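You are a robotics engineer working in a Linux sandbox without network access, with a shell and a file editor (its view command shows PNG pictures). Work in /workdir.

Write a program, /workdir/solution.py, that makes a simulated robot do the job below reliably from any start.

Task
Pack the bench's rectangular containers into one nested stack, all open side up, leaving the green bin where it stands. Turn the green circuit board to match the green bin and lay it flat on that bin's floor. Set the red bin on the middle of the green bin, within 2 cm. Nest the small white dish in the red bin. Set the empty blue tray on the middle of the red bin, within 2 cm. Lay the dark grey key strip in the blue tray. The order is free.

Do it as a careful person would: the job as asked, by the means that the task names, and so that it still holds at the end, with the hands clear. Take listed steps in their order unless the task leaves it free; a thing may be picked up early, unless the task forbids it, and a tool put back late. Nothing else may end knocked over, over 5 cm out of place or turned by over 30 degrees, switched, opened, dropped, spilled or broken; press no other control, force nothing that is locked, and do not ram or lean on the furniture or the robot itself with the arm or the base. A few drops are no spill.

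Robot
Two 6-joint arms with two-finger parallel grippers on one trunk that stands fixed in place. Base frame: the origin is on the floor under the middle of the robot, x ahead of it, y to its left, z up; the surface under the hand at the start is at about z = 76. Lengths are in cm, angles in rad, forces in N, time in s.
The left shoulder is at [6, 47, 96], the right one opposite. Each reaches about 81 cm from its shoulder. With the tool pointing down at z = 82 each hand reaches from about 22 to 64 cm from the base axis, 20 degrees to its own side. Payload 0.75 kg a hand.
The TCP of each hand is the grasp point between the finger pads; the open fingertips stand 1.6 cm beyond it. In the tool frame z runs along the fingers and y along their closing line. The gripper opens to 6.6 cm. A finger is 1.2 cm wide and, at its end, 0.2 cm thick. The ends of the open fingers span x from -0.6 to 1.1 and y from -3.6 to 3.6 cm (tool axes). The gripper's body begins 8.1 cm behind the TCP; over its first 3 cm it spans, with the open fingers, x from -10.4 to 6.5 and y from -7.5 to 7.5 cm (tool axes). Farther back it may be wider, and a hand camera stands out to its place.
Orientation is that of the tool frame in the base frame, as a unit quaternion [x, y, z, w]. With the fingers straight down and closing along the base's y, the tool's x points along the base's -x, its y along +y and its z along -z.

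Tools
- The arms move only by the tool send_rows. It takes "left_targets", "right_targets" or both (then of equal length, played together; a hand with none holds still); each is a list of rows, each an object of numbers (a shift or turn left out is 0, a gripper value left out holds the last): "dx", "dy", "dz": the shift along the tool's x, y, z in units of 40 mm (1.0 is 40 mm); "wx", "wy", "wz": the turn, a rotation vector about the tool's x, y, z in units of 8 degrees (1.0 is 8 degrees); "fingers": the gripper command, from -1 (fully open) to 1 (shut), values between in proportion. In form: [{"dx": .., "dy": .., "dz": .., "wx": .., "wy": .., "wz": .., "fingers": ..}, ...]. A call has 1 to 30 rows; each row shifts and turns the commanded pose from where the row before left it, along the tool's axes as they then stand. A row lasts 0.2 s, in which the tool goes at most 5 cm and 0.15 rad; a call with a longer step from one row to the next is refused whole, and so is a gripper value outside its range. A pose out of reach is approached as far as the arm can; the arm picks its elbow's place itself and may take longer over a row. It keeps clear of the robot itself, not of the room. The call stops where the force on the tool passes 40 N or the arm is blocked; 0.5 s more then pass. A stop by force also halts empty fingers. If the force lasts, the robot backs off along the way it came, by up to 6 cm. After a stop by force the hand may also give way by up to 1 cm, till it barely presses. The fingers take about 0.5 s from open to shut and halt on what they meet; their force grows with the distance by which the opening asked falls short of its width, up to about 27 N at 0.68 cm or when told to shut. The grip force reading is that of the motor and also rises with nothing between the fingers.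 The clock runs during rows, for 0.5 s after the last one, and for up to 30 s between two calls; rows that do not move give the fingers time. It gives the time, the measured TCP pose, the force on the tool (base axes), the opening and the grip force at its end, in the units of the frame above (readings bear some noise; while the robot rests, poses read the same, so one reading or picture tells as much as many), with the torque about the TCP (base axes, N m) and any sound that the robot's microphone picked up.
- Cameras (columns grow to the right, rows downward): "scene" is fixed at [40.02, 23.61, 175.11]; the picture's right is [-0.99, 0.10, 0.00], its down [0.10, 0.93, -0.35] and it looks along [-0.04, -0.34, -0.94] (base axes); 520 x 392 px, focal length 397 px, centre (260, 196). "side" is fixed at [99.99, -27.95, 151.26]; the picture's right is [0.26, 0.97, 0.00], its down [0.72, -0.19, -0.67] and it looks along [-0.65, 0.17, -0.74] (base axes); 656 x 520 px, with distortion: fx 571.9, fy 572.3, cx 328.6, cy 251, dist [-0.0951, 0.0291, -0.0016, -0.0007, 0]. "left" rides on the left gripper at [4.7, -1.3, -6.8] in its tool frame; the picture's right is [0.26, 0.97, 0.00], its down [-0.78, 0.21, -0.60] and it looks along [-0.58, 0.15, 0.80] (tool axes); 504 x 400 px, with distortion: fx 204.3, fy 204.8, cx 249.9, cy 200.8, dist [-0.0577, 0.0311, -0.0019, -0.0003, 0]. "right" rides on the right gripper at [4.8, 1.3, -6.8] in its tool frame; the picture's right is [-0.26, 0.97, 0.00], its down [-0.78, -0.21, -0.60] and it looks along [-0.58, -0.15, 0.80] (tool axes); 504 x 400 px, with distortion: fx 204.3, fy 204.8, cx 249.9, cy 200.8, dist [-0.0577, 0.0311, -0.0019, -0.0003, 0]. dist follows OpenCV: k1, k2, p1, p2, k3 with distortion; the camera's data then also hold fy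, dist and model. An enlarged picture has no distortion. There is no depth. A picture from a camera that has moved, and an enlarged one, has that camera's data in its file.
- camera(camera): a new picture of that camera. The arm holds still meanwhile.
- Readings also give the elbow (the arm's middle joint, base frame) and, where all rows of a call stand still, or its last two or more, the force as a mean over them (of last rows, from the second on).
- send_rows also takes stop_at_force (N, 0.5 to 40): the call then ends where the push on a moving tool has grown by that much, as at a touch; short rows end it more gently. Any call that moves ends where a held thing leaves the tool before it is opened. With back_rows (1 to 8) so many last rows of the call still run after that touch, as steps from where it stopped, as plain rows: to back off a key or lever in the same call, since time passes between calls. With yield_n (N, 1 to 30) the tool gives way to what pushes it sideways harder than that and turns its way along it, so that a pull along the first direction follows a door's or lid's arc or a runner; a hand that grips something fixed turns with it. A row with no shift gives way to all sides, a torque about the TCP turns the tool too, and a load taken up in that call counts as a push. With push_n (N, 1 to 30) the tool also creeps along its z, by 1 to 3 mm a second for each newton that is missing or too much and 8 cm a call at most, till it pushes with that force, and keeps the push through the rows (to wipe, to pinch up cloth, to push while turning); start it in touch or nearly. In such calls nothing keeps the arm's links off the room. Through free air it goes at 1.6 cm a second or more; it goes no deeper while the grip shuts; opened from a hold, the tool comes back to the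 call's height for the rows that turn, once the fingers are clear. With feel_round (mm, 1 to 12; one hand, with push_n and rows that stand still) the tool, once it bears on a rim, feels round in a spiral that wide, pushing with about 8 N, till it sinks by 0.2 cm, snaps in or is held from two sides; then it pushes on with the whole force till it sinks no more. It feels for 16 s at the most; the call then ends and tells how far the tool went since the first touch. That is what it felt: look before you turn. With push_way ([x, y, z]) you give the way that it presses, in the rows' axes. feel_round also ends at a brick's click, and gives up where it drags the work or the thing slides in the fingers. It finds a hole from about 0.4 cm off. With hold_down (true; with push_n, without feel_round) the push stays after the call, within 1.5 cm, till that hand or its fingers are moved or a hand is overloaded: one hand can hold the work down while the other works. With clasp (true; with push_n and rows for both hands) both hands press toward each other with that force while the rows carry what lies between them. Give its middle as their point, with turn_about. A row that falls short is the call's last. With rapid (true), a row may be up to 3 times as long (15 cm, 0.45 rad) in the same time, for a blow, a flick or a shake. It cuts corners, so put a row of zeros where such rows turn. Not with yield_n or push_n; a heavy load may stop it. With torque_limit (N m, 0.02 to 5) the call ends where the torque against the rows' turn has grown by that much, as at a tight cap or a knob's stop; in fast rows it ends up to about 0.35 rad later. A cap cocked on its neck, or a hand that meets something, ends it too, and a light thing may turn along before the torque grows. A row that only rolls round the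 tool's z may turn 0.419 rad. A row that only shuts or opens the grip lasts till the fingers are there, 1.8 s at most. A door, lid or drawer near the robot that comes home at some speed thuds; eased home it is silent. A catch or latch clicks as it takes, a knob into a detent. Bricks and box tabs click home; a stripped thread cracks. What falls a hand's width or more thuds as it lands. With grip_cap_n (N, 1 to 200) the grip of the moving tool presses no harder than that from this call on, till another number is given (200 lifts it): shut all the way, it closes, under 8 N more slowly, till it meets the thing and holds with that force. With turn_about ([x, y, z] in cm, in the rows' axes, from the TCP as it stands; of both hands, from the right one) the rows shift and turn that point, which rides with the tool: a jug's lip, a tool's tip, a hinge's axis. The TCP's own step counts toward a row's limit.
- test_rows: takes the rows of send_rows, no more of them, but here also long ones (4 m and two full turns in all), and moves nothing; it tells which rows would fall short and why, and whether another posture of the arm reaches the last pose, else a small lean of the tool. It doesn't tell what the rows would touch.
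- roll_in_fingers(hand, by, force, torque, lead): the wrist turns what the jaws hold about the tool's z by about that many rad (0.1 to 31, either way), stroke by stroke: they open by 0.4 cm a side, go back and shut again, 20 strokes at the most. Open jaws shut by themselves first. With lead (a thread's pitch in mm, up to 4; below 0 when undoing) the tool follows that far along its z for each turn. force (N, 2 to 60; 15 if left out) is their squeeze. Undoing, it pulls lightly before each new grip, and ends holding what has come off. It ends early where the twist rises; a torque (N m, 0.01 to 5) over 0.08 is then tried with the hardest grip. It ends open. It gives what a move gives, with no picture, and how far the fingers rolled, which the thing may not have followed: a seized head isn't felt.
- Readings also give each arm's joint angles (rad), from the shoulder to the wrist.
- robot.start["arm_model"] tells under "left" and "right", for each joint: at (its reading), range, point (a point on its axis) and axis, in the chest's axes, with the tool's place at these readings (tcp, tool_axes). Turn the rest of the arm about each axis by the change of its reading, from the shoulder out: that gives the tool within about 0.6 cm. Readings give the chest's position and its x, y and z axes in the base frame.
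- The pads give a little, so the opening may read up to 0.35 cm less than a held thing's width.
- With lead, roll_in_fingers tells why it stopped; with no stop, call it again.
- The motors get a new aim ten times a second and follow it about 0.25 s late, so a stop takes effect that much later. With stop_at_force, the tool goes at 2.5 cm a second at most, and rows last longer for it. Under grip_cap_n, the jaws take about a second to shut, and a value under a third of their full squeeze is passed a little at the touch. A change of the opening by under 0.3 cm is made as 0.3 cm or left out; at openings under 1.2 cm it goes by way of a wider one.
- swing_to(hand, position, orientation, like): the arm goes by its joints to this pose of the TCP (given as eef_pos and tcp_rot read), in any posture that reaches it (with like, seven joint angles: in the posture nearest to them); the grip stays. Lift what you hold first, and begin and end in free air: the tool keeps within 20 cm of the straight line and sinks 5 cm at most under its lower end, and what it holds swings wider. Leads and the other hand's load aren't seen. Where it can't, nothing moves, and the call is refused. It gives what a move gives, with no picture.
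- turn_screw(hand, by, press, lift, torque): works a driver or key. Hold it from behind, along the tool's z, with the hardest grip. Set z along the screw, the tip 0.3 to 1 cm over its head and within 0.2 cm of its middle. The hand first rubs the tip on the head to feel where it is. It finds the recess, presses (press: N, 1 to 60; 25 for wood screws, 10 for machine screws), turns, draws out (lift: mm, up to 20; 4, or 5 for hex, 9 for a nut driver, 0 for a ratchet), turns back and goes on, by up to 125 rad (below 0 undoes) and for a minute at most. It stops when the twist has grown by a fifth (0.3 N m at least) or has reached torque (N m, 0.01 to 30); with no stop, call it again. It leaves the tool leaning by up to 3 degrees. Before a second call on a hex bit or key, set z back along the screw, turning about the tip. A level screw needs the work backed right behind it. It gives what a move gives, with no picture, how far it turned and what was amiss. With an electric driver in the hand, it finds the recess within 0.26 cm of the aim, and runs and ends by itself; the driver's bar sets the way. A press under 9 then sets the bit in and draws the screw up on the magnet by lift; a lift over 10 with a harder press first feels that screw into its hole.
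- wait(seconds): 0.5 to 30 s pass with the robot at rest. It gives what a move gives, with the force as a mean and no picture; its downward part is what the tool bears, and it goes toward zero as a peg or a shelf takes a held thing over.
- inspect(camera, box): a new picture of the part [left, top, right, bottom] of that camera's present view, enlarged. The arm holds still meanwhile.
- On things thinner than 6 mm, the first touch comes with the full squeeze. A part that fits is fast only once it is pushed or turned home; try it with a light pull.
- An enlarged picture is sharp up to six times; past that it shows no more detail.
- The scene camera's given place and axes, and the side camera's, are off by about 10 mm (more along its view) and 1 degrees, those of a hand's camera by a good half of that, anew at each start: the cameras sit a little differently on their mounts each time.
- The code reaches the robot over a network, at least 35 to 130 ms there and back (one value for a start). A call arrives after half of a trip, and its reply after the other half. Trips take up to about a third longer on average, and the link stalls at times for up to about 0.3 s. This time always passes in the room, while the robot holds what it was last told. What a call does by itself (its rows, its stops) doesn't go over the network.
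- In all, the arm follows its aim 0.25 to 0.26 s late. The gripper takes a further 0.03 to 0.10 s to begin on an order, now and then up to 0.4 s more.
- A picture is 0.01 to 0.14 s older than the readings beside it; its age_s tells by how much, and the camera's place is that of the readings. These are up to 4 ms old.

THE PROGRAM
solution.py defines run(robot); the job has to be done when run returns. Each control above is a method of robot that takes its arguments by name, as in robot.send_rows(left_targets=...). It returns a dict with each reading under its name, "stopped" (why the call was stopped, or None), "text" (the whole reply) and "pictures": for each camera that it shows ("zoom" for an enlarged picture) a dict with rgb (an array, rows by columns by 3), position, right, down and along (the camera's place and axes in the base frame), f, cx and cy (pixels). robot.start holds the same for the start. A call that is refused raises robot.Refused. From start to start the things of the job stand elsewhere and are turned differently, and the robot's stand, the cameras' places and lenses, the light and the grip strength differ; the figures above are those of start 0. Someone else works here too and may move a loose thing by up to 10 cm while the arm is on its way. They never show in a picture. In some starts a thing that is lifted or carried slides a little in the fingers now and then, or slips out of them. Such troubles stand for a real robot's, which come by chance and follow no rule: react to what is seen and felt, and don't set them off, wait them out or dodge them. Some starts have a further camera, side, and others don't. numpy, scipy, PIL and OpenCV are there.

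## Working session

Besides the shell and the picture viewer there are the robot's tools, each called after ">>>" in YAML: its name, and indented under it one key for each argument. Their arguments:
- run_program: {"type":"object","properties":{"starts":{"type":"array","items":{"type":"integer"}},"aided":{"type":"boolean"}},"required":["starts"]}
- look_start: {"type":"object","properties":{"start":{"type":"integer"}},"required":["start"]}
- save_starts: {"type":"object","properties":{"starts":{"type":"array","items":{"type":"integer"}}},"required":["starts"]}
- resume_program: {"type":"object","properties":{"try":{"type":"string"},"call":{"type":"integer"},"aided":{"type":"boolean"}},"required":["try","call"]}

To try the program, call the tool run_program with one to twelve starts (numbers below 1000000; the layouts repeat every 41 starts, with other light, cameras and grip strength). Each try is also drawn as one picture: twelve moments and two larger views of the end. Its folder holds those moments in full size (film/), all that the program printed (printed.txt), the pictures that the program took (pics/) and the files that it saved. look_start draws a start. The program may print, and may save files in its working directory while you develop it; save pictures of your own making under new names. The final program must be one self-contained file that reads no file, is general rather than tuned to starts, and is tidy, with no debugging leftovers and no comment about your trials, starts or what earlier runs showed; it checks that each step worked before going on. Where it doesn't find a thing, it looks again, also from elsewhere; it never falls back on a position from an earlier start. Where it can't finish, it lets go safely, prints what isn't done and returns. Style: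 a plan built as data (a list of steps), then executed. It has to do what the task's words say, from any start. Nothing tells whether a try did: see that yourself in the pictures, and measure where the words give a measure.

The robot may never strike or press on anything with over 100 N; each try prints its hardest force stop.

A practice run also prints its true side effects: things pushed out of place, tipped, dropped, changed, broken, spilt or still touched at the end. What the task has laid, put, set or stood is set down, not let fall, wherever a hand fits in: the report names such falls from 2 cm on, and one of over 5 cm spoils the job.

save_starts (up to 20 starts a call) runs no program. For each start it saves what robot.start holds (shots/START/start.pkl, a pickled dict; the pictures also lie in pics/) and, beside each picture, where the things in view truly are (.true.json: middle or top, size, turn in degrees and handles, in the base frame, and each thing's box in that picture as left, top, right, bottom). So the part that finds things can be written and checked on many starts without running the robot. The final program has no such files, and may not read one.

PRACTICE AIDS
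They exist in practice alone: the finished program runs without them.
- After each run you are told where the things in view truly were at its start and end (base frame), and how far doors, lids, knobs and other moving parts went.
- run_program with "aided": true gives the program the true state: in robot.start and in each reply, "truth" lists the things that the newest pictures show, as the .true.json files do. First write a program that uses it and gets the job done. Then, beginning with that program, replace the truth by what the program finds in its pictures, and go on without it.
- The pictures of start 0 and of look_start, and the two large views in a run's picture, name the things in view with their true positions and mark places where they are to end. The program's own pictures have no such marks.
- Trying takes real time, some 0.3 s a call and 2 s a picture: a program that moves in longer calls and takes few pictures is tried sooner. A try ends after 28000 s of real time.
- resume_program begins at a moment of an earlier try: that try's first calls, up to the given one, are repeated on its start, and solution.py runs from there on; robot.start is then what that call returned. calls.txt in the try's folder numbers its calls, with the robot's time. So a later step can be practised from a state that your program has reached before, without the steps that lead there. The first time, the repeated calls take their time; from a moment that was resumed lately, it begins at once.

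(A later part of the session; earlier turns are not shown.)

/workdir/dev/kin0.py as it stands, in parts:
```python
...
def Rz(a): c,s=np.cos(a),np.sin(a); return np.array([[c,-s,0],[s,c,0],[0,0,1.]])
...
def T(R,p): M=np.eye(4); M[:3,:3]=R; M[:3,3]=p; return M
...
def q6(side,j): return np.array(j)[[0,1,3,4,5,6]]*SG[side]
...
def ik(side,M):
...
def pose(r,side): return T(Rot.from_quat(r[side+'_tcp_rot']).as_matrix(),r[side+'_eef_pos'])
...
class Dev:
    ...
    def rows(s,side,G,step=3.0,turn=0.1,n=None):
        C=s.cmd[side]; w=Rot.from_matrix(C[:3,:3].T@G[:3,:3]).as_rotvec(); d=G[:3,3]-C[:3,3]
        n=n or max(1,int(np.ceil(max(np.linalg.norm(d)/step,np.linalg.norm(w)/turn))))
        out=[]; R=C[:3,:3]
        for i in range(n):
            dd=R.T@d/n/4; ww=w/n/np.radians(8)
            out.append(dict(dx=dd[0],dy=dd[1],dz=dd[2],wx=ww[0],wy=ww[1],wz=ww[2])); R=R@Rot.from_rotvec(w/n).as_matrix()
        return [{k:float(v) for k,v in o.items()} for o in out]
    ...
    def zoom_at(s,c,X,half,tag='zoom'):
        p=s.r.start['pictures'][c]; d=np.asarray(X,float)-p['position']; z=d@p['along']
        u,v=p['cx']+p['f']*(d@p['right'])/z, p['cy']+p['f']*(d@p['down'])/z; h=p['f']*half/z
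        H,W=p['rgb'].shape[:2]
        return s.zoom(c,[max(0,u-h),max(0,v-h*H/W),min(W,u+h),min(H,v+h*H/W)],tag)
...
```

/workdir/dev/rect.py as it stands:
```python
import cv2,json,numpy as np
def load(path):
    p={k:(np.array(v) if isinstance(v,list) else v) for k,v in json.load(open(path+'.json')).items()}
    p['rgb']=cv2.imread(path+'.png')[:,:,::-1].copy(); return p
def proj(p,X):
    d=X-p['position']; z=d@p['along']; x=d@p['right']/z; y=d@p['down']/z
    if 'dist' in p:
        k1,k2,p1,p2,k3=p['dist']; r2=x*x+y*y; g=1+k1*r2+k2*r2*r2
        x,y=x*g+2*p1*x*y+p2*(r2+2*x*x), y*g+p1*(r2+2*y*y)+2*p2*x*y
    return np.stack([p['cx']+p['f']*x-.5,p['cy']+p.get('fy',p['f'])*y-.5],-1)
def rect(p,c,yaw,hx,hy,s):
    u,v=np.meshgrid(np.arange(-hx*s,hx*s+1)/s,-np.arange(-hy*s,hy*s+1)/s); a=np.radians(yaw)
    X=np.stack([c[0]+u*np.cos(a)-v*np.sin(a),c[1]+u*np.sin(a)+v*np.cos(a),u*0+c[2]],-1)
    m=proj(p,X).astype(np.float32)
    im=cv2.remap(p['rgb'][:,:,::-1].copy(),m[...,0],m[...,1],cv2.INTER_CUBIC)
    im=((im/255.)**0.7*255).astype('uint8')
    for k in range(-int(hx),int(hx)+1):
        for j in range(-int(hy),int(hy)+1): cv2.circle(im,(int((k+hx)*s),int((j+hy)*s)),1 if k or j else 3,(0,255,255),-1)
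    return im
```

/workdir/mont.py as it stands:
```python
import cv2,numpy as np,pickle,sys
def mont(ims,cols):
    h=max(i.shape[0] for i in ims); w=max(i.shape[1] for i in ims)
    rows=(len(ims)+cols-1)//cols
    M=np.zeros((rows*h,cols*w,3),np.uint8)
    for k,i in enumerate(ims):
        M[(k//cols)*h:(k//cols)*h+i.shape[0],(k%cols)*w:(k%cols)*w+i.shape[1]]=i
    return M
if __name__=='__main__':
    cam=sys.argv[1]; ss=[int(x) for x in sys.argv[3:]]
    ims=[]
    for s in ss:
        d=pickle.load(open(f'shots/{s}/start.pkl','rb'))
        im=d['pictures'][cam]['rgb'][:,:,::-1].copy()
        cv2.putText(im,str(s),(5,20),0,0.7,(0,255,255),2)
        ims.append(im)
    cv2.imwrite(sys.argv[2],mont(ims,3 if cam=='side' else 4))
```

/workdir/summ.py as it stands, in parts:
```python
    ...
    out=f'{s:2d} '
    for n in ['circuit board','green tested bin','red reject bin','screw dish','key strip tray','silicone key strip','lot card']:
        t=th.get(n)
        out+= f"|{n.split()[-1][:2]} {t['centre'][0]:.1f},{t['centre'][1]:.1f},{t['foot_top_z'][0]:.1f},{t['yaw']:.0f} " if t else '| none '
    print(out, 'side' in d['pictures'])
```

View /workdir/viz/a.png

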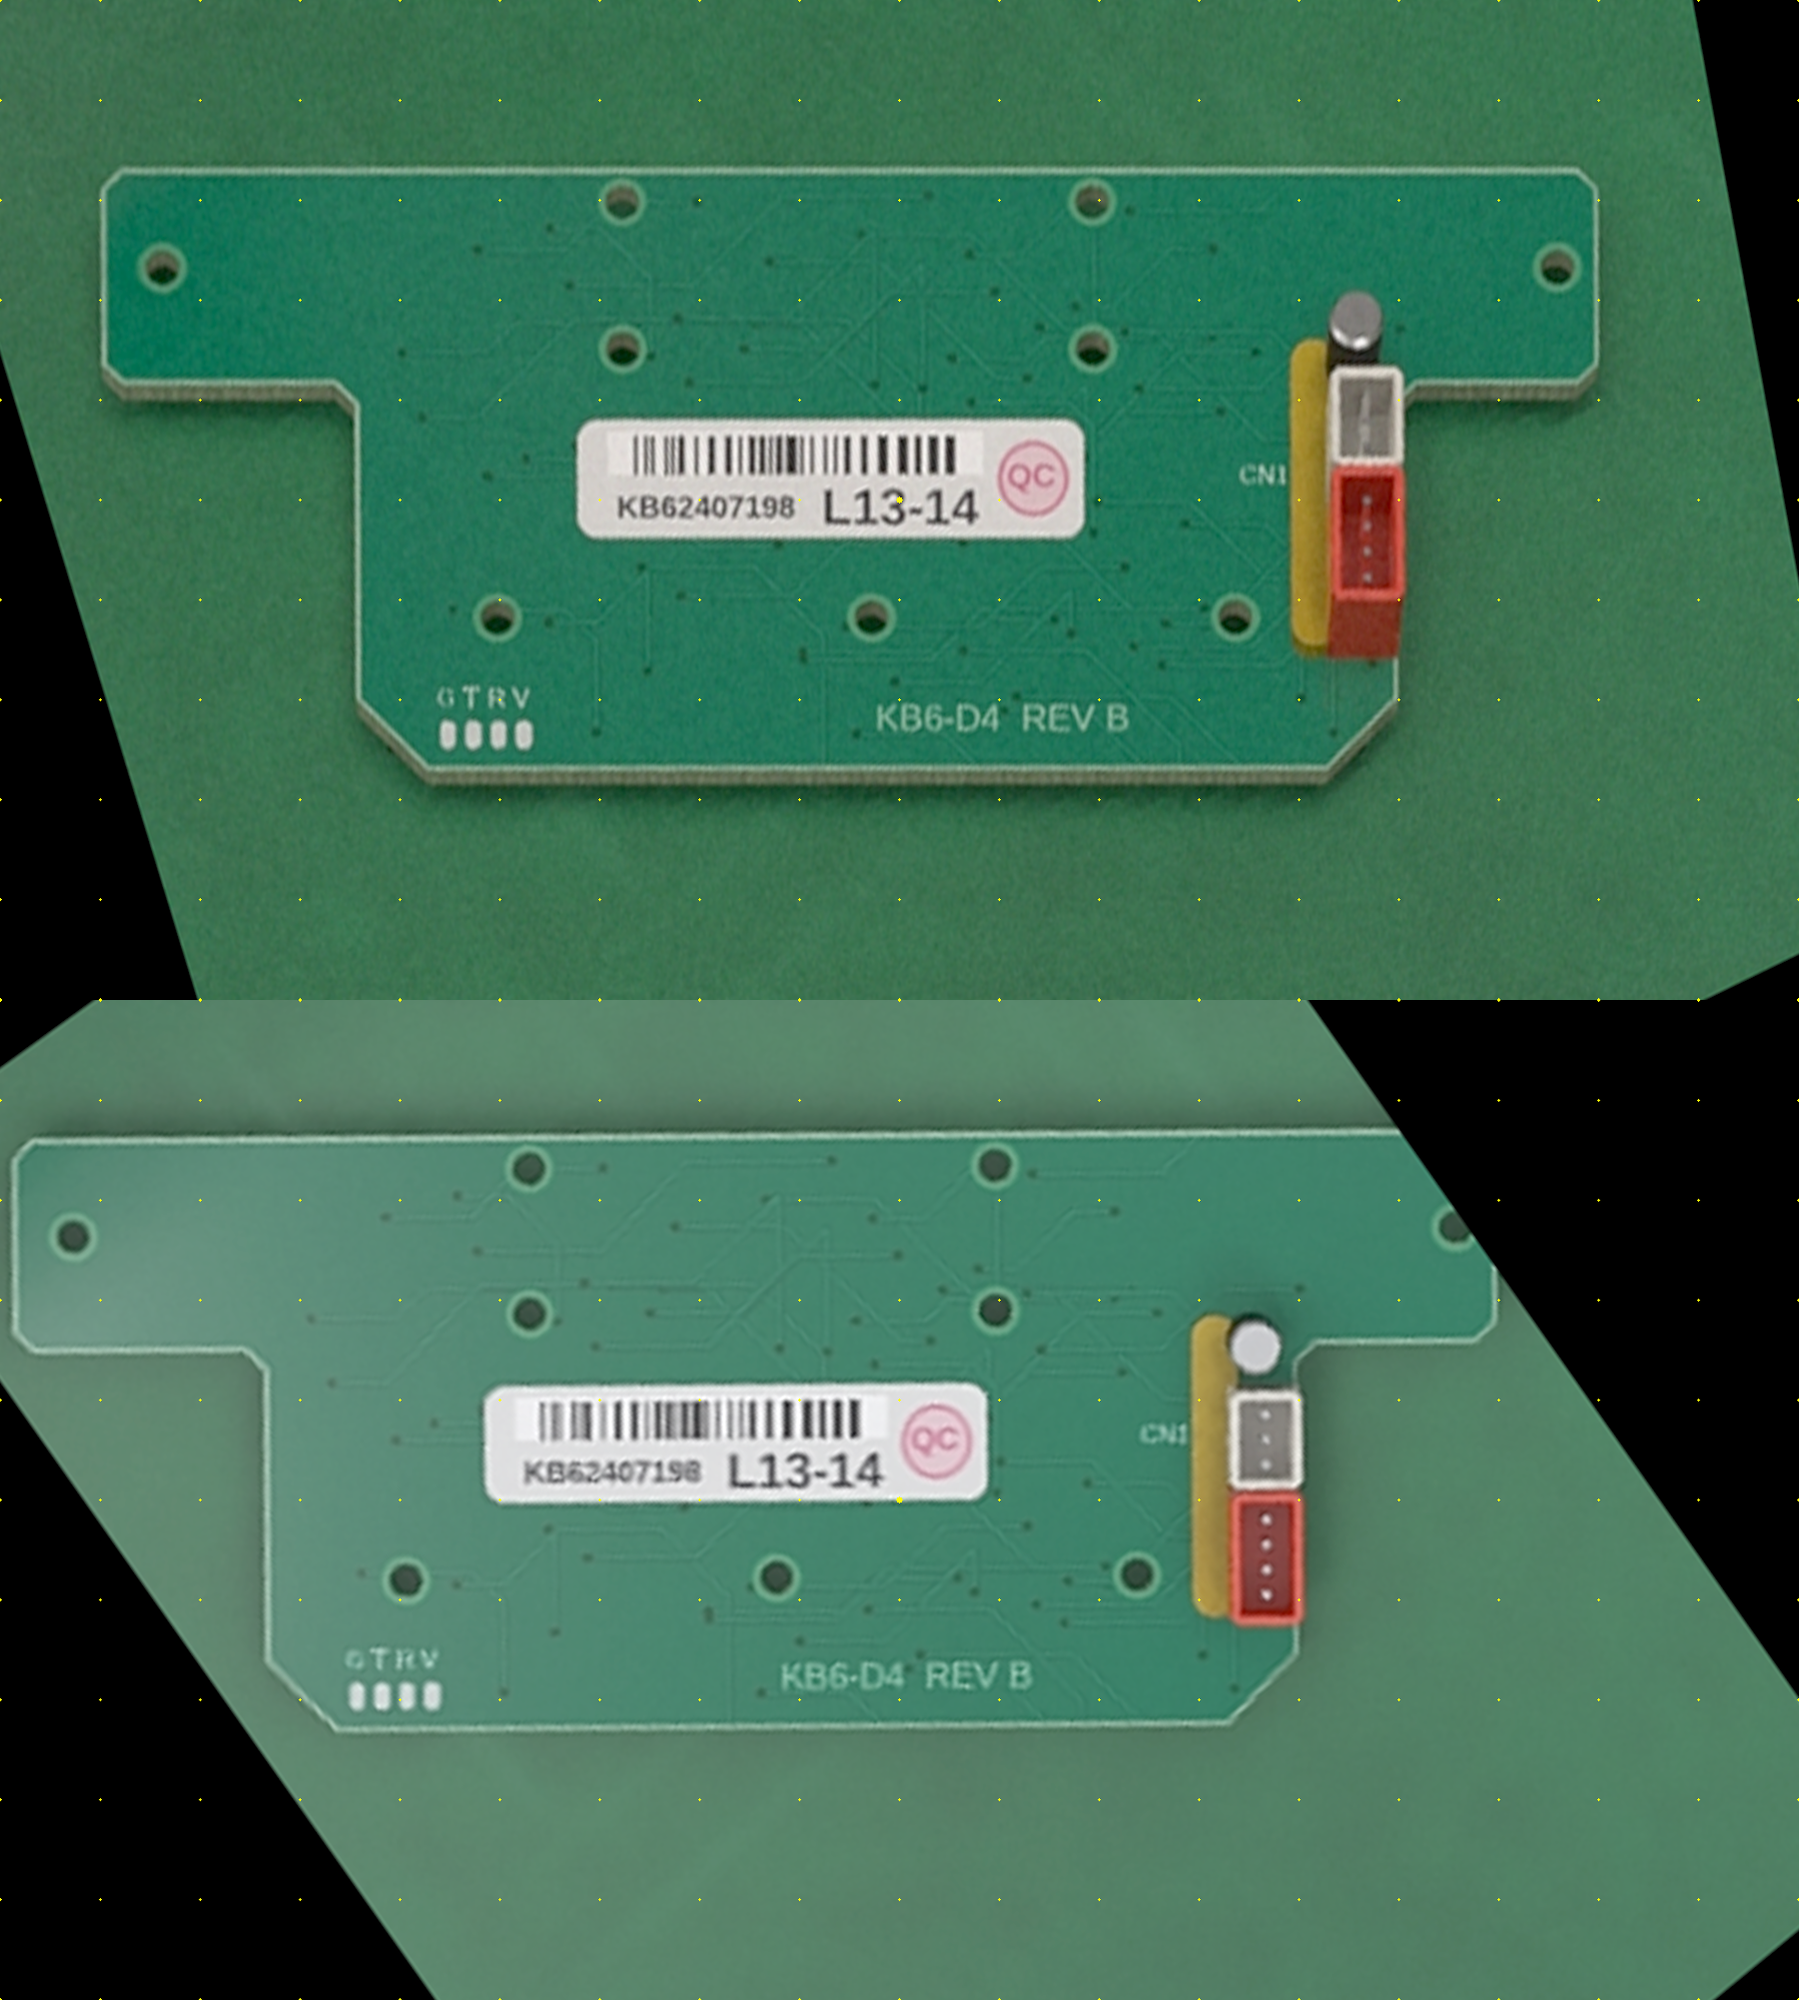

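```bash
cd /workdir; python3 - <<'E'
import sys; sys.path.insert(0,'dev')
from rect import *
from mont import mont
P='runs/004_start0/pics/'
a=rect(load(P+'007_zoom'),(50.8,-20.5,82),0,11,7,45)
b=rect(load(P+'005_zoom'),(54.8,-7.2,78.2),-2,11,7,45)
c=rect(load(P+'008_zoom'),(35.3,-37.6,77.8),-149,6,4,80)
d=rect(load(P+'009_zoom'),(35.9,-24.3,76.8),62,8,4,60)
e=rect(load(P+'003_zoom'),(35.3,-37.6,77.8),-149,6,4,80)
f=rect(load(P+'004_zoom'),(35.9,-24.3,76.8),62,8,4,60)
cv2.imwrite('viz/a.png',mont([a,b,c,d,e,f],2))
E
```

```text
(no output)
```

View /workdir/viz/a.png

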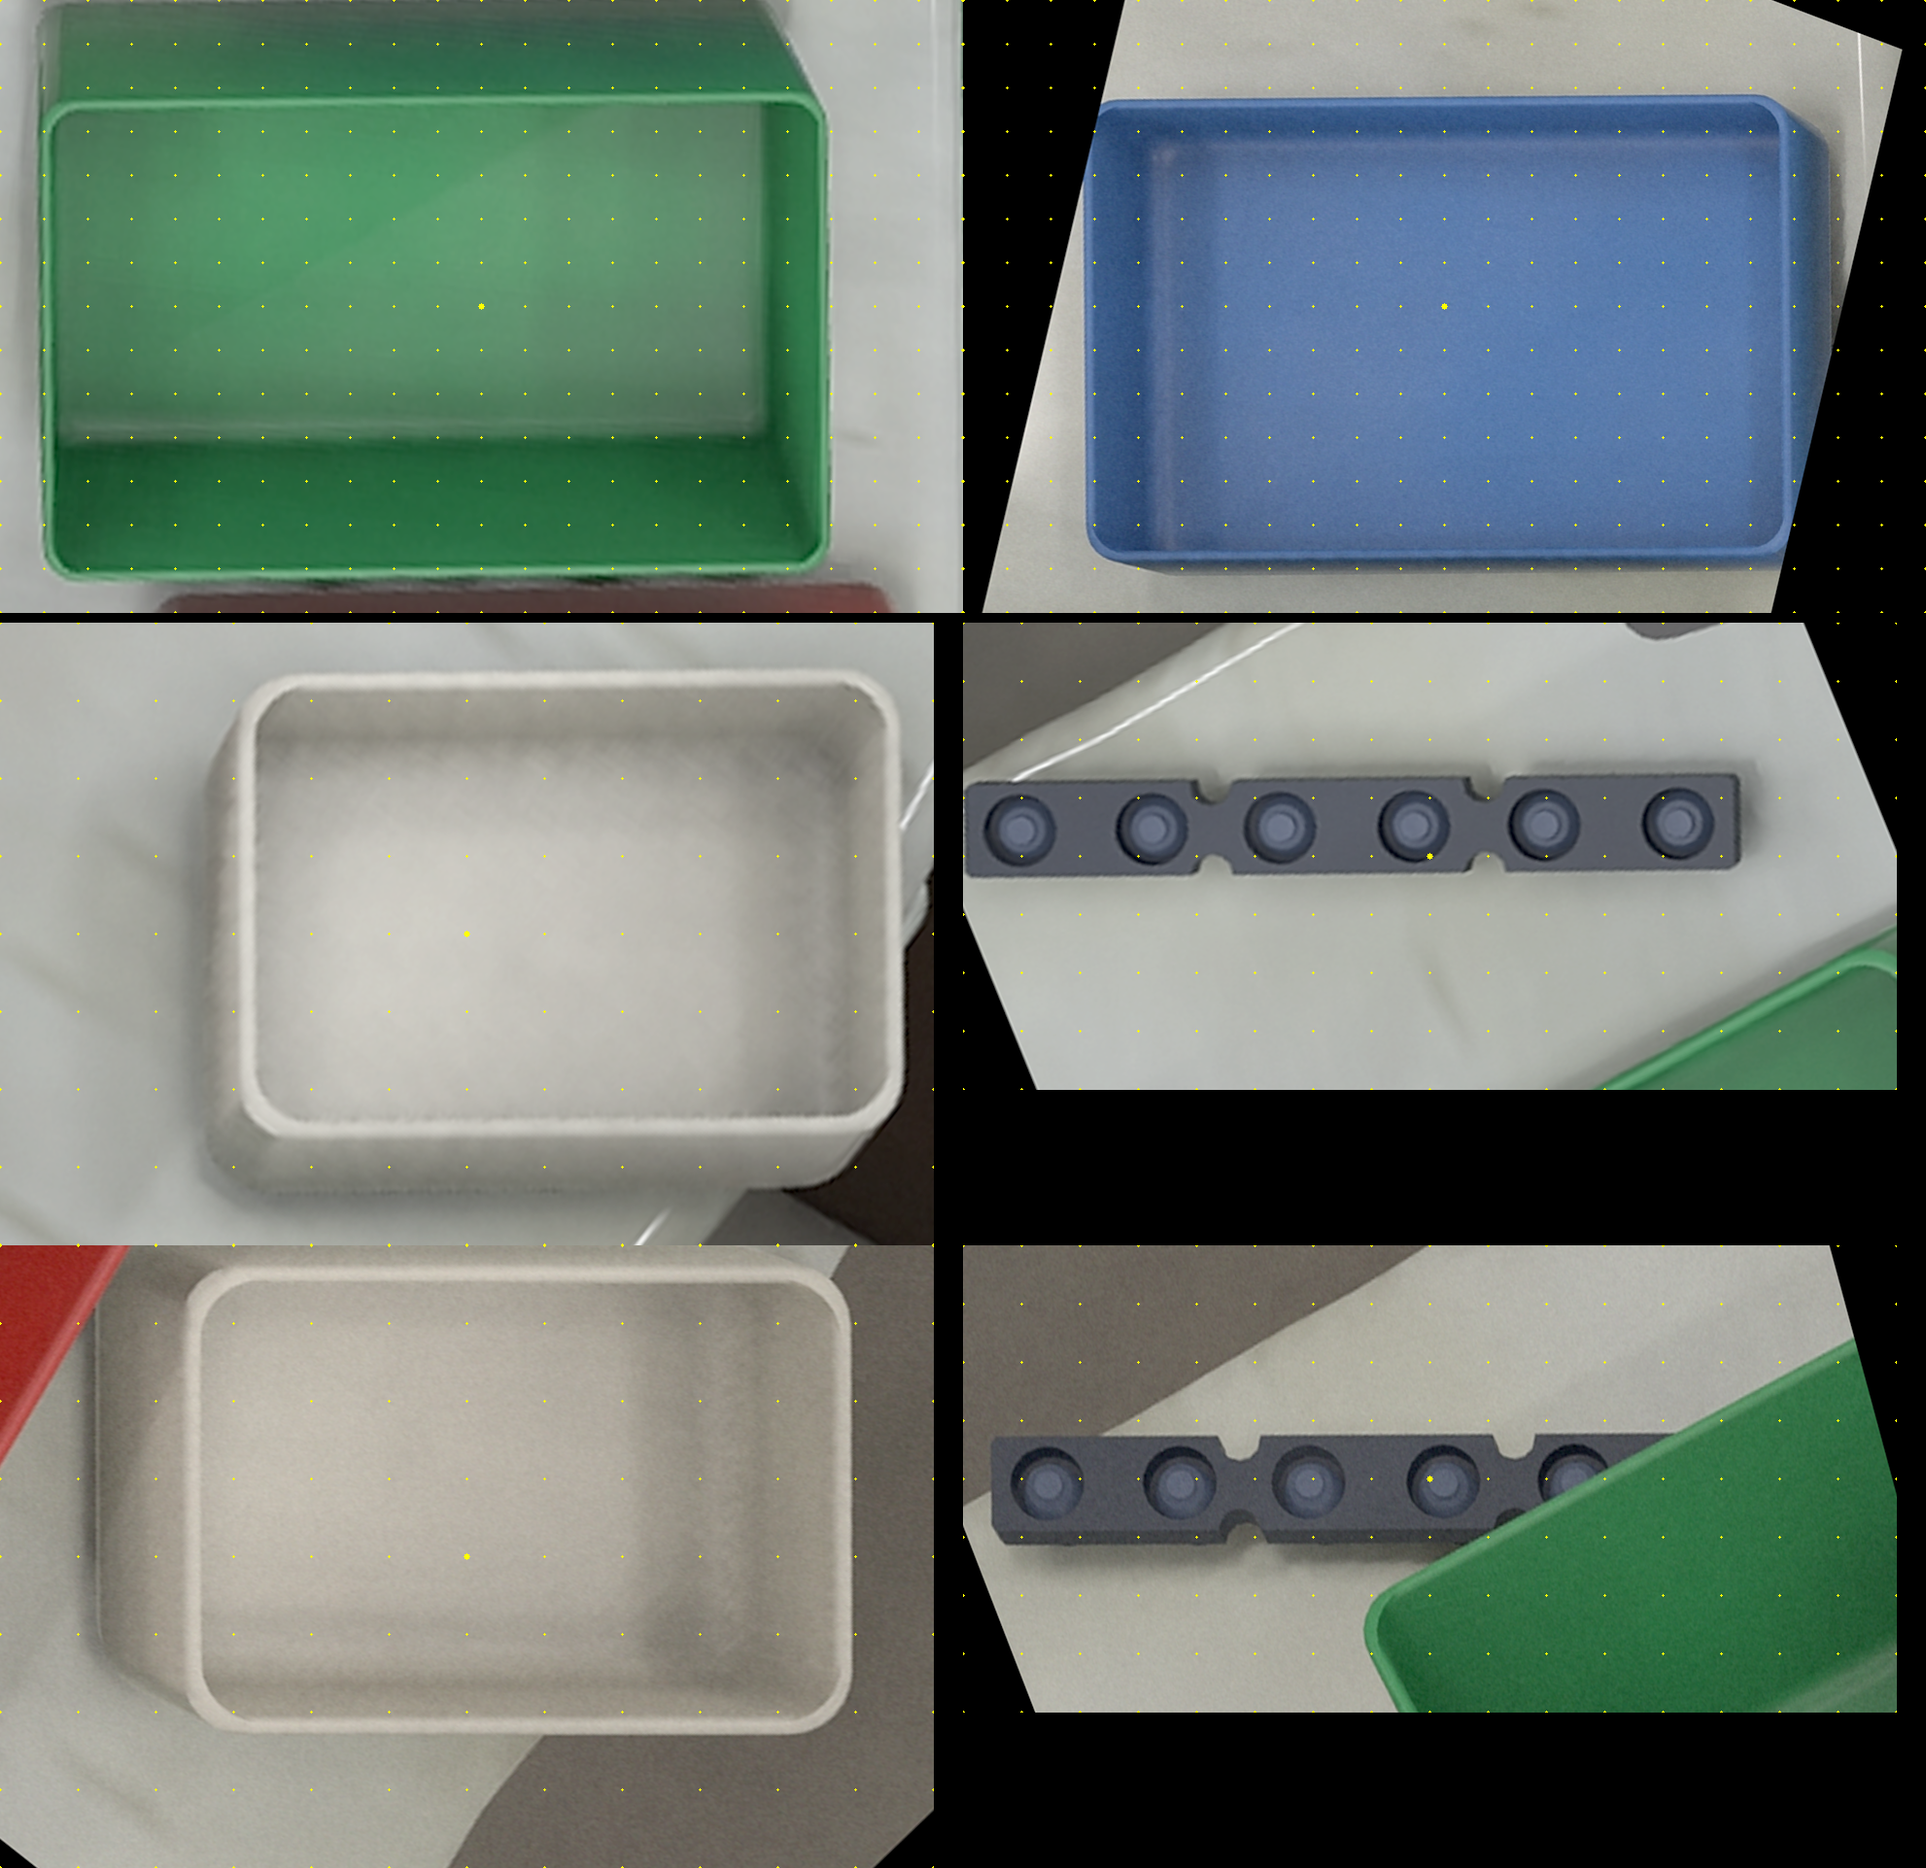

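```bash
cd /workdir; cat > dev/colors.py <<'E'
import sys; sys.path.insert(0,'/workdir/dev')
from rect import *
import pickle,glob
import matplotlib
E
python3 -c "import matplotlib" ; cat > dev/colors.py <<'E'
import sys; sys.path.insert(0,'/workdir/dev')
from rect import *
import pickle,glob
def truth(s):
    th={}
    for f in glob.glob(f'/workdir/shots/{s}/pics/*.true.json'):
        for t in json.load(open(f))['things']:
            if 'centre' in t: th[t['name']]=t
    return th
if __name__=='__main__':
  for cam in ['scene','side']:
    res={}
    for s in range(60):
        d=pickle.load(open(f'/workdir/shots/{s}/start.pkl','rb')); p=d['pictures'][cam]; th=truth(s)
        hsv=cv2.cvtColor(p['rgb'].astype(np.float32)/255,cv2.COLOR_RGB2HSV)
        b=np.array(th['circuit board']['centre']); 
        pts={n:np.array(th[n]['centre'])+[0,0,th[n]['size'][2]/2] for n in ['red reject bin','green tested bin','key strip tray','screw dish']}
        pts['mat']=b+[0,9,-.5]; pts['white']=np.array(th['red reject bin']['centre'])*[1,1,0]+[0,-10,76]
        for n,X in pts.items():
            u,v=proj(p,X).round().astype(int); 
            if 3<u<hsv.shape[1]-4 and 3<v<hsv.shape[0]-4:
                c=hsv[v-3:v+4,u-3:u+4].reshape(-1,3).copy(); 
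                if 'red' in n: c[:,0]=(c[:,0]+180)%360-180
                res.setdefault(n,[]).append(np.median(c,0))
    for n,v in res.items(): print(cam,n,np.percentile(v,[2,10,50,90,98],axis=0).T.round(2).tolist())
E
python3 dev/colors.py
```

```text
scene red reject bin [[-1.34, -0.56, 1.86, 3.53, 3.97], [0.54, 0.57, 0.62, 0.67, 0.85], [0.53, 0.58, 0.68, 0.79, 0.9]]
scene green tested bin [[121.57, 127.25, 134.23, 140.03, 142.46], [0.39, 0.4, 0.45, 0.51, 0.56], [0.39, 0.46, 0.52, 0.62, 0.68]]
scene key strip tray [[214.91, 215.72, 217.21, 218.55, 219.16], [0.45, 0.48, 0.54, 0.57, 0.6], [0.6, 0.65, 0.71, 0.82, 0.87]]
scene screw dish [[28.56, 35.95, 47.43, 85.87, 132.86], [0.03, 0.04, 0.1, 0.15, 0.2], [0.58, 0.63, 0.74, 0.88, 0.96]]
scene mat [[121.95, 129.7, 138.58, 146.29, 148.61], [0.31, 0.33, 0.4, 0.49, 0.52], [0.37, 0.4, 0.45, 0.53, 0.57]]
scene white [[2.0, 2.62, 52.16, 180.0, 218.2], [0.01, 0.05, 0.11, 0.87, 0.9], [0.06, 0.1, 0.57, 0.75, 0.95]]
side red reject bin [[-0.53, 0.5, 2.03, 3.03, 4.14], [0.61, 0.63, 0.68, 0.86, 0.88], [0.43, 0.47, 0.63, 0.75, 0.82]]
side green tested bin [[123.66, 131.96, 135.43, 140.63, 143.17], [0.42, 0.47, 0.54, 0.68, 0.72], [0.29, 0.33, 0.46, 0.56, 0.57]]
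side key strip tray [[213.52, 215.13, 216.64, 217.67, 218.8], [0.49, 0.51, 0.58, 0.62, 0.63], [0.61, 0.64, 0.72, 0.83, 0.92]]
side screw dish [[34.45, 37.75, 50.26, 116.05, 175.85], [0.02, 0.04, 0.09, 0.15, 0.22], [0.5, 0.62, 0.75, 0.87, 0.97]]
side mat [[126.79, 135.61, 142.06, 147.11, 152.82], [0.35, 0.46, 0.57, 0.63, 0.66], [0.35, 0.37, 0.41, 0.49, 0.6]]
side white [[1.93, 2.2, 63.0, 216.0, 224.1], [0.03, 0.04, 0.1, 0.85, 0.88], [0.08, 0.15, 0.58, 0.76, 0.96]]Traceback (most recent call last):
  File "<string>", line 1, in <module>
    import matplotlib
ModuleNotFoundError: No module named 'matplotlib'
```

```bash
cd /workdir; cat > dev/vis0.py <<'E'
import numpy as np, cv2
from scipy.spatial.transform import Rotation as Rot
from kin0 import Rz,Ry,Rx,T
def unit(v): return v/np.maximum(np.linalg.norm(v,axis=-1,keepdims=True),1e-9)
def app(M,P): return P@M[:3,:3].T+M[:3,3]
def inv(M): return T(M[:3,:3].T,-M[:3,:3].T@M[:3,3])
def nudge(M,d,pivot=None):
    pivot=M[:3,3] if pivot is None else pivot
    R=Rot.from_rotvec(d[3:]).as_matrix()
    return T(R@M[:3,:3],pivot+R@(M[:3,3]-pivot)+d[:3])
def diff(A,B): return np.r_[A[:3,3]-B[:3,3],Rot.from_matrix(A[:3,:3]@B[:3,:3].T).as_rotvec()]
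class View:
    def __init__(s,p):
        s.read=T(Rot.from_matrix(np.c_[p['right'],p['down'],p['along']]).as_matrix(),p['position']); s.pose=s.read.copy()
        s.rgb=cv2.GaussianBlur(p['rgb'].astype(np.float32),(0,0),0.6); s.raw=p['rgb']
        s.f=np.array([p['f'],p.get('fy',p['f'])]); s.c=np.array([p['cx'],p['cy']])-0.5; s.dist=p.get('dist',np.zeros(5))
        s.H,s.W=s.rgb.shape[:2]
    def pix(s,X):
        C=(X-s.pose[:3,3])@s.pose[:3,:3]; z=np.maximum(C[...,2],1e-3); x,y=np.clip(C[...,0]/z,-3,3),np.clip(C[...,1]/z,-3,3)
        k1,k2,p1,p2=s.dist[:4]; r2=x*x+y*y; g=1+k1*r2+k2*r2*r2
        return np.stack([x*g+2*p1*x*y+p2*(r2+2*x*x),y*g+p1*(r2+2*y*y)+2*p2*x*y],-1)*s.f+s.c
    def at(s,uv,img=None):
        uv=uv.astype(np.float32)
        return cv2.remap(s.rgb if img is None else img,uv[...,0],uv[...,1],cv2.INTER_LINEAR,borderMode=cv2.BORDER_REPLICATE)
    def inside(s,uv,m=3): return (uv[...,0]>m)&(uv[...,0]<s.W-1-m)&(uv[...,1]>m)&(uv[...,1]<s.H-1-m)
def ramp(x,a,b): return np.clip((x-a)/(b-a),0,1)
def hue_match(rgb,hue,half,sat):
    h=cv2.cvtColor(np.ascontiguousarray(rgb,np.float32)/255,cv2.COLOR_RGB2HSV)
    return ramp(np.abs((h[...,0]-hue+180)%360-180),half*1.5,half)*ramp(h[...,1],sat*0.6,sat)*ramp(h[...,2],0.08,0.16)
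def ring(L,W,r,step=0.4):
    P=[];N=[]
    for k in range(4):
        a,b=((L,W) if k%2==0 else (W,L)); R=Rz(k*np.pi/2)
        n=int((b-2*r)/step)
        for t in (np.arange(n)+.5)/n-.5: P.append(R@[a/2,t*(b-2*r),0]); N.append(R@[1,0,0])
        for t in (np.arange(3)+.5)/3*np.pi/2: d=np.array([np.cos(t),np.sin(t),0]); P.append(R@([a/2-r,b/2-r,0]+r*d)); N.append(R@d)
    return np.array(P),np.array(N)
UP=np.array([0,0,1.])
class Box:
    def __init__(s,name,size,hue,half,sat):
        s.name=name; s.size=np.array(size); s.P,s.N=ring(size[0],size[1],0.8); s.col=(hue,half,sat)
    def colour(s,rgb): return hue_match(rgb,*s.col)
    def edges(s,eye):
        P,N=s.P,s.N; H=s.size[2]; near=np.sum((eye-P)*N,1)>0; Tn=np.cross(UP,N)
        wall=np.sum((eye-P)*N,1)/np.linalg.norm(eye-P,axis=1)
        out=[(P[~near]+H*UP,Tn[~near],'step'),(P[near],Tn[near],'step')]
        k=wall>0.15
        out.append((P[k]+H*UP-0.1*N[k],Tn[k],'line'))
        for i in np.nonzero(near!=np.roll(near,1))[0]:
            zs=np.arange(.4,H-.2,.4); p=P[i] if near[i] else P[i-1]
            if abs(wall[i]-wall[i-1])<1: out.append((p+zs[:,None]*UP,np.tile(UP,(len(zs),1)),'step'))
        return out
    def hides(s,eye,X):
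        lo=np.array([-s.size[0]/2,-s.size[1]/2,0]); hi=lo+s.size
        d=X-eye; d=np.where(np.abs(d)<1e-9,1e-9,d); a=(lo-eye)/d; b=(hi-eye)/d
        t0=np.minimum(a,b).max(1); t1=np.maximum(a,b).min(1)
        return (t0<t1)&(t0<0.99)&(t1>0)
SHAPES={'red':Box('red',(18,11,6),0,18,.4),'green':Box('green',(18,11,6),135,22,.3),'tray':Box('tray',(16,10.5,2.2),217,14,.33)}
def measure(view,shape,M,reach,others=(),mask=None):
    eye=app(inv(M),view.pose[:3,3]); rows=[]
    mid=view.pix(app(M,shape.size*[0,0,.5]))
    for P,Tn,kind in shape.edges(eye):
        if not len(P): continue
        X=app(M,P); uv=view.pix(X); t=unit(view.pix(X+0.05*Tn@M[:3,:3].T)-uv); n=t[:,::-1]*[1,-1]
        n*=np.sign(np.sum(n*(uv-mid),1))[:,None]
        ok=view.inside(uv)
        for o,Mo in others: ok&=~o.hides(app(inv(Mo),view.pose[:3,3]),app(inv(Mo),X))
        if mask is not None: ok&=view.at(uv[None],mask)[0]<0.5
        if not ok.any(): continue
        P,uv,n,t=P[ok],uv[ok],n[ok],t[ok]
        ss=np.arange(-reach-4,reach+4.01,.5)
        pts=uv[:,None]+ss[None,:,None]*n[:,None]
        prof=sum(view.at(pts+k*t[:,None]) for k in(-1,0,1))/3
        c=slice(8,-8); sh=lambda A,k:A[:,8+k:A.shape[1]-8+k]
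        m=shape.colour(prof)
        if kind=='step':
            g=np.linalg.norm(sh(prof,1)-sh(prof,-1),axis=2)
            w=np.minimum(sh(m,-4),sh(m,-7))*(1-.8*np.minimum(sh(m,4),sh(m,7)))
        else:
            y=prof.sum(2)/1.7; g=np.maximum(np.minimum(sh(y,0)-sh(y,-5),sh(y,0)-sh(y,5)),0); w=np.minimum(sh(m,-5),sh(m,5))
            g=np.where(g>0,sh(y,0)-(sh(y,-4)+sh(y,4))/2,0)
        peak=np.zeros_like(g,bool); peak[:,1:-1]=(g[:,1:-1]>=g[:,:-2])&(g[:,1:-1]>g[:,2:])
        sc=peak*w*g/(g+12)*np.exp(-.5*(ss[c]/reach)**2)*view.inside(pts[:,c],2)
        j=np.clip(sc.argmax(1),1,g.shape[1]-2); i=np.arange(len(j))
        a,b,d=g[i,j-1],g[i,j],g[i,j+1]; off=ss[c][j]+.25*np.clip((a-d)/np.minimum(a-2*b+d,-1e-6),-1,1)
        rows.append(np.c_[P,uv+off[:,None]*n,n,sc[i,j],np.full(len(P),kind=='line')])
    return np.vstack(rows) if rows else np.zeros((0,9))
def finger_mask(view):
    v=view.rgb.max(2); d=((v<60)&(v-view.rgb.min(2)<22)).astype(np.uint8); d=cv2.morphologyEx(d,cv2.MORPH_OPEN,np.ones((3,3)))
    n,lab=cv2.connectedComponents(d); keep=np.unique(lab[-20:]); 
    return cv2.dilate(np.isin(lab,keep[keep>0]).astype(np.float32),np.ones((7,7)))
def fit_cam(view,things,reaches=(16,12,8,5,3,2,2),sig=(1,1,1,.1,.1,.1),pivot=None,mask=None):
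    prior=view.read; sig=np.array(sig)
    for reach in reaches:
        ms=[(measure(view,s,M,reach,[o for o in things if o[0] is not s],mask),M) for s,M in things]
        X=np.vstack([app(M,m[:,:3]) for m,M in ms]); m=np.vstack([m for m,M in ms])
        for it in range(5):
            uv=view.pix(X); r=np.sum((m[:,3:5]-uv)*m[:,5:7],1)
            G=np.stack([np.sum((view.pix(X+.01*e)-uv)*m[:,5:7],1)/.01 for e in np.eye(3)],1)
            J=-np.c_[G,np.cross(X-view.pose[:3,3],G)]
            c=max(reach*(1-it/6),1.2); w=m[:,7]*np.clip(1-(r/c)**2,0,1)**2
            A=J.T@(w[:,None]*J)+np.diag(1/sig**2); b=J.T@(w*r)-diff(view.pose,prior)/sig**2
            view.pose=nudge(view.pose,np.linalg.solve(A,b))
    return m,r,w,np.linalg.inv(A)
def draw(view,things,m=None,w=None,k=2):
    im=cv2.resize(view.raw[:,:,::-1],None,fx=k,fy=k,interpolation=cv2.INTER_CUBIC).copy()
    for s,M in things:
        for P,Tn,kind in s.edges(app(inv(M),view.pose[:3,3])):
            for u in view.pix(app(M,P)):
                if view.inside(u): cv2.circle(im,tuple(np.round((u+.5)*k-.5).astype(int).tolist()),1,(0,255,255),-1)
    if m is not None:
        for u,ww in zip(m[:,3:5],w): cv2.circle(im,tuple(np.round((u+.5)*k-.5).astype(int).tolist()),1,(255,0,255) if ww>.05 else (0,0,0),-1)
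    return im
NAMES={'red reject bin':'red','green tested bin':'green','key strip tray':'tray','screw dish':'dish','circuit board':'board','silicone key strip':'strip'}
def true_poses(things):
    out={}
    for t in things:
        if t['name'] in NAMES and 'centre' in t:
            n=NAMES[t['name']]; yaw=t['yaw']+(90 if t['size'][1]>t['size'][0] else 0)
            out[n]=T(Rz(np.radians(yaw)),t['centre'][:2]+[t['foot_top_z'][0]])
    return out
E
cat > dev/t_err.py <<'E'
import sys; sys.path[:0]=['/workdir/dev','/workdir']
from vis0 import *; from kin0 import *; from mont import mont
np.set_printoptions(precision=2,suppress=True,linewidth=200)
L=pickle.load(open(sys.argv[1]+'/log.pkl','rb'))
tp=true_poses(L[0]['r']['truth']); things=[(SHAPES[n],tp[n]) for n in SHAPES]
ims=[];out=[]
for e in L:
    if e['tag']!='survey': continue
    a=list(e['r']['pictures'])[0]
    v=View(e['r']['pictures'][a]); tool=pose(e['state'],a); mask=finger_mask(v); best=None
    for rx in(-.06,0,.06):
      for ry in(-.06,0,.06):
        v.pose=nudge(v.read,np.r_[0,0,0,rx,ry,0],tool[:3,3])
        m,r,w,C=fit_cam(v,things,mask=mask)
        if best is None or w.sum()>best[0]: best=(w.sum(),v.pose.copy(),m,r,w,C)
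    _,v.pose,m,r,w,C=best
    tt=v.pose@inv(v.read)@tool; d=diff(tt,tool)
    print(len(m),round(w.sum()),'rms %.2f'%np.sqrt((w*r*r).sum()/w.sum()),d[:3],np.degrees(d[3:]),'tool',tool[:3,:3].T@d[:3],np.degrees(tool[:3,:3].T@d[3:]),'sd',np.sqrt(np.diag(C))*[1,1,1,57,57,57])
    ims.append(draw(v,things,m,w,1)); out.append(dict(side=a,q=q6(a,e['state'][a+'_joint angles']),qc=ik(a,e['cmd'][a]),tool=tool,read=v.read,cam=v.pose,C=C,n=w.sum(),N=len(m)))
cv2.imwrite('/workdir/viz/a.png',mont(ims[:16],4)); pickle.dump(out,open(sys.argv[1]+'/err.pkl','wb'))
E
time python3 dev/t_err.py runs/005_start0
```

```text
180 79 rms 0.29 [0.15 0.03 1.14] [-1.84  2.16  2.5 ] tool [-0.37 -0.03 -1.09] [ 2.01 -0.84 -3.09] sd [0.13 0.04 0.04 0.19 0.37 0.15]
195 113 rms 0.21 [ 0.48 -0.49  0.92] [-0.73  0.68  3.36] tool [ 0.21 -0.29 -1.09] [-1.56  1.3  -2.85] sd [0.12 0.05 0.05 0.15 0.28 0.11]
68 52 rms 0.12 [-0.24 -0.12  0.97] [-1.77  1.47  2.63] tool [-0.15 -0.26 -0.96] [ 1.37  0.25 -3.2 ] sd [0.56 0.47 0.17 1.14 1.5  0.64]
174 69 rms 0.24 [ 0.29 -0.24  1.24] [-1.74  2.39  2.89] tool [-0.57 -0.11 -1.15] [ 2.35  0.41 -3.38] sd [0.12 0.05 0.22 0.32 0.48 0.17]
340 176 rms 0.34 [ 0.31 -0.28  0.98] [-1.19  1.17  3.27] tool [ 0.14 -0.32 -1.01] [-1.86  0.93 -3.02] sd [0.13 0.04 0.05 0.12 0.26 0.08]
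283 138 rms 0.26 [ 0.59 -0.28  0.9 ] [-0.78  2.07  3.59] tool [-0.14 -0.57 -0.95] [-1.44  2.09 -3.37] sd [0.11 0.03 0.02 0.1  0.26 0.1 ]
354 168 rms 0.29 [ 0.35 -0.56  0.87] [-1.61  1.27  2.96] tool [-0.44 -0.5  -0.87] [ 1.42  1.37 -3.02] sd [0.13 0.07 0.05 0.13 0.27 0.08]
306 165 rms 0.27 [0.47 0.02 1.07] [-1.34  2.34  2.75] tool [ 0.13 -0.46 -1.06] [-1.57  1.63 -3.11] sd [0.08 0.02 0.02 0.05 0.2  0.05]
444 215 rms 0.27 [ 0.12 -0.55  0.81] [-2.67  0.73  2.64] tool [-0.54 -0.4  -0.72] [ 1.79  0.1  -3.39] sd [0.05 0.08 0.05 0.14 0.14 0.08]
401 195 rms 0.25 [ 0.64 -0.01  1.24] [-0.84  2.02  3.11] tool [-0.02 -0.37 -1.34] [-0.99  2.09 -3.02] sd [0.07 0.04 0.04 0.08 0.17 0.06]
241 122 rms 0.23 [ 0.46 -0.15  1.07] [-1.18  1.96  3.05] tool [-0.16 -0.43 -1.08] [ 0.3   2.12 -3.15] sd [0.06 0.05 0.04 0.15 0.22 0.07]
319 159 rms 0.25 [ 0.25 -0.3   1.07] [-1.75  1.31  2.82] tool [-0.53 -0.21 -0.98] [ 1.76 -0.71 -3.01] sd [0.08 0.05 0.04 0.1  0.21 0.08]
354 147 rms 0.29 [0.44 0.01 1.07] [-1.54  1.97  2.47] tool [ 0.3  -0.47 -1.01] [-1.17  1.45 -2.97] sd [0.1  0.05 0.04 0.11 0.23 0.07]
137 54 rms 0.21 [ 0.11 -0.44  0.73] [-2.05  0.2   3.25] tool [ 0.1  -0.31 -0.8 ] [-1.06  1.61 -3.34] sd [0.09 0.03 0.05 0.19 0.28 0.18]
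223 127 rms 0.20 [ 0.63 -0.01  1.79] [-3.17  1.94  3.38] tool [-0.15 -0.37 -1.86] [-0.77  4.02 -2.91] sd [0.25 0.11 0.15 0.27 0.53 0.11]
398 178 rms 0.26 [ 0.09 -0.46  0.84] [-2.47  0.75  2.77] tool [-0.6  -0.09 -0.75] [ 1.4  -1.18 -3.32] sd [0.05 0.07 0.06 0.13 0.14 0.1 ]
254 114 rms 0.31 [ 0.19 -0.13  0.8 ] [-2.86  2.2   2.08] tool [-0.45  0.15 -0.68] [ 2.75 -0.31 -3.1 ] sd [0.14 0.07 0.07 0.2  0.31 0.12]
353 175 rms 0.33 [ 0.6  -0.39  1.07] [-0.73  1.65  3.15] tool [-0.13 -0.53 -1.16] [ 0.37  2.08 -2.95] sd [0.14 0.11 0.05 0.19 0.29 0.07]
146 88 rms 0.22 [ 0.09 -0.28  1.04] [-1.22  1.64  2.9 ] tool [-0.23 -0.28 -1.01] [ 1.33  1.23 -3.05] sd [0.11 0.08 0.04 0.26 0.3  0.14]
166 59 rms 0.27 [ 0.17 -0.32  0.88] [-2.2   1.75  2.73] tool [-0.34 -0.38 -0.8 ] [ 1.32  1.78 -3.23] sd [0.15 0.04 0.04 0.13 0.41 0.18]
183 107 rms 0.17 [ 0.15 -0.4   0.71] [-1.32  0.97  3.4 ] tool [-0.1  -0.32 -0.76] [-0.45  1.99 -3.18] sd [0.12 0.04 0.04 0.11 0.34 0.07]
204 98 rms 0.19 [ 0.42 -0.33  1.06] [-1.71  1.46  3.05] tool [ 0.21 -0.6  -0.99] [-0.74  1.77 -3.27] sd [0.11 0.03 0.06 0.11 0.33 0.09]
438 162 rms 0.29 [ 0.53 -0.2   1.13] [-1.23  1.96  3.11] tool [-0.03 -0.58 -1.12] [ 0.04  2.07 -3.28] sd [0.03 0.03 0.03 0.06 0.1  0.06]
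223 101 rms 0.25 [ 0.15 -0.33  0.86] [-0.81  0.62  3.24] tool [-0.02 -0.22 -0.9 ] [-0.52  1.41 -3.05] sd [0.06 0.04 0.02 0.12 0.18 0.09]
real	0m9.797s
user	0m9.774s
sys	0m0.160s
```

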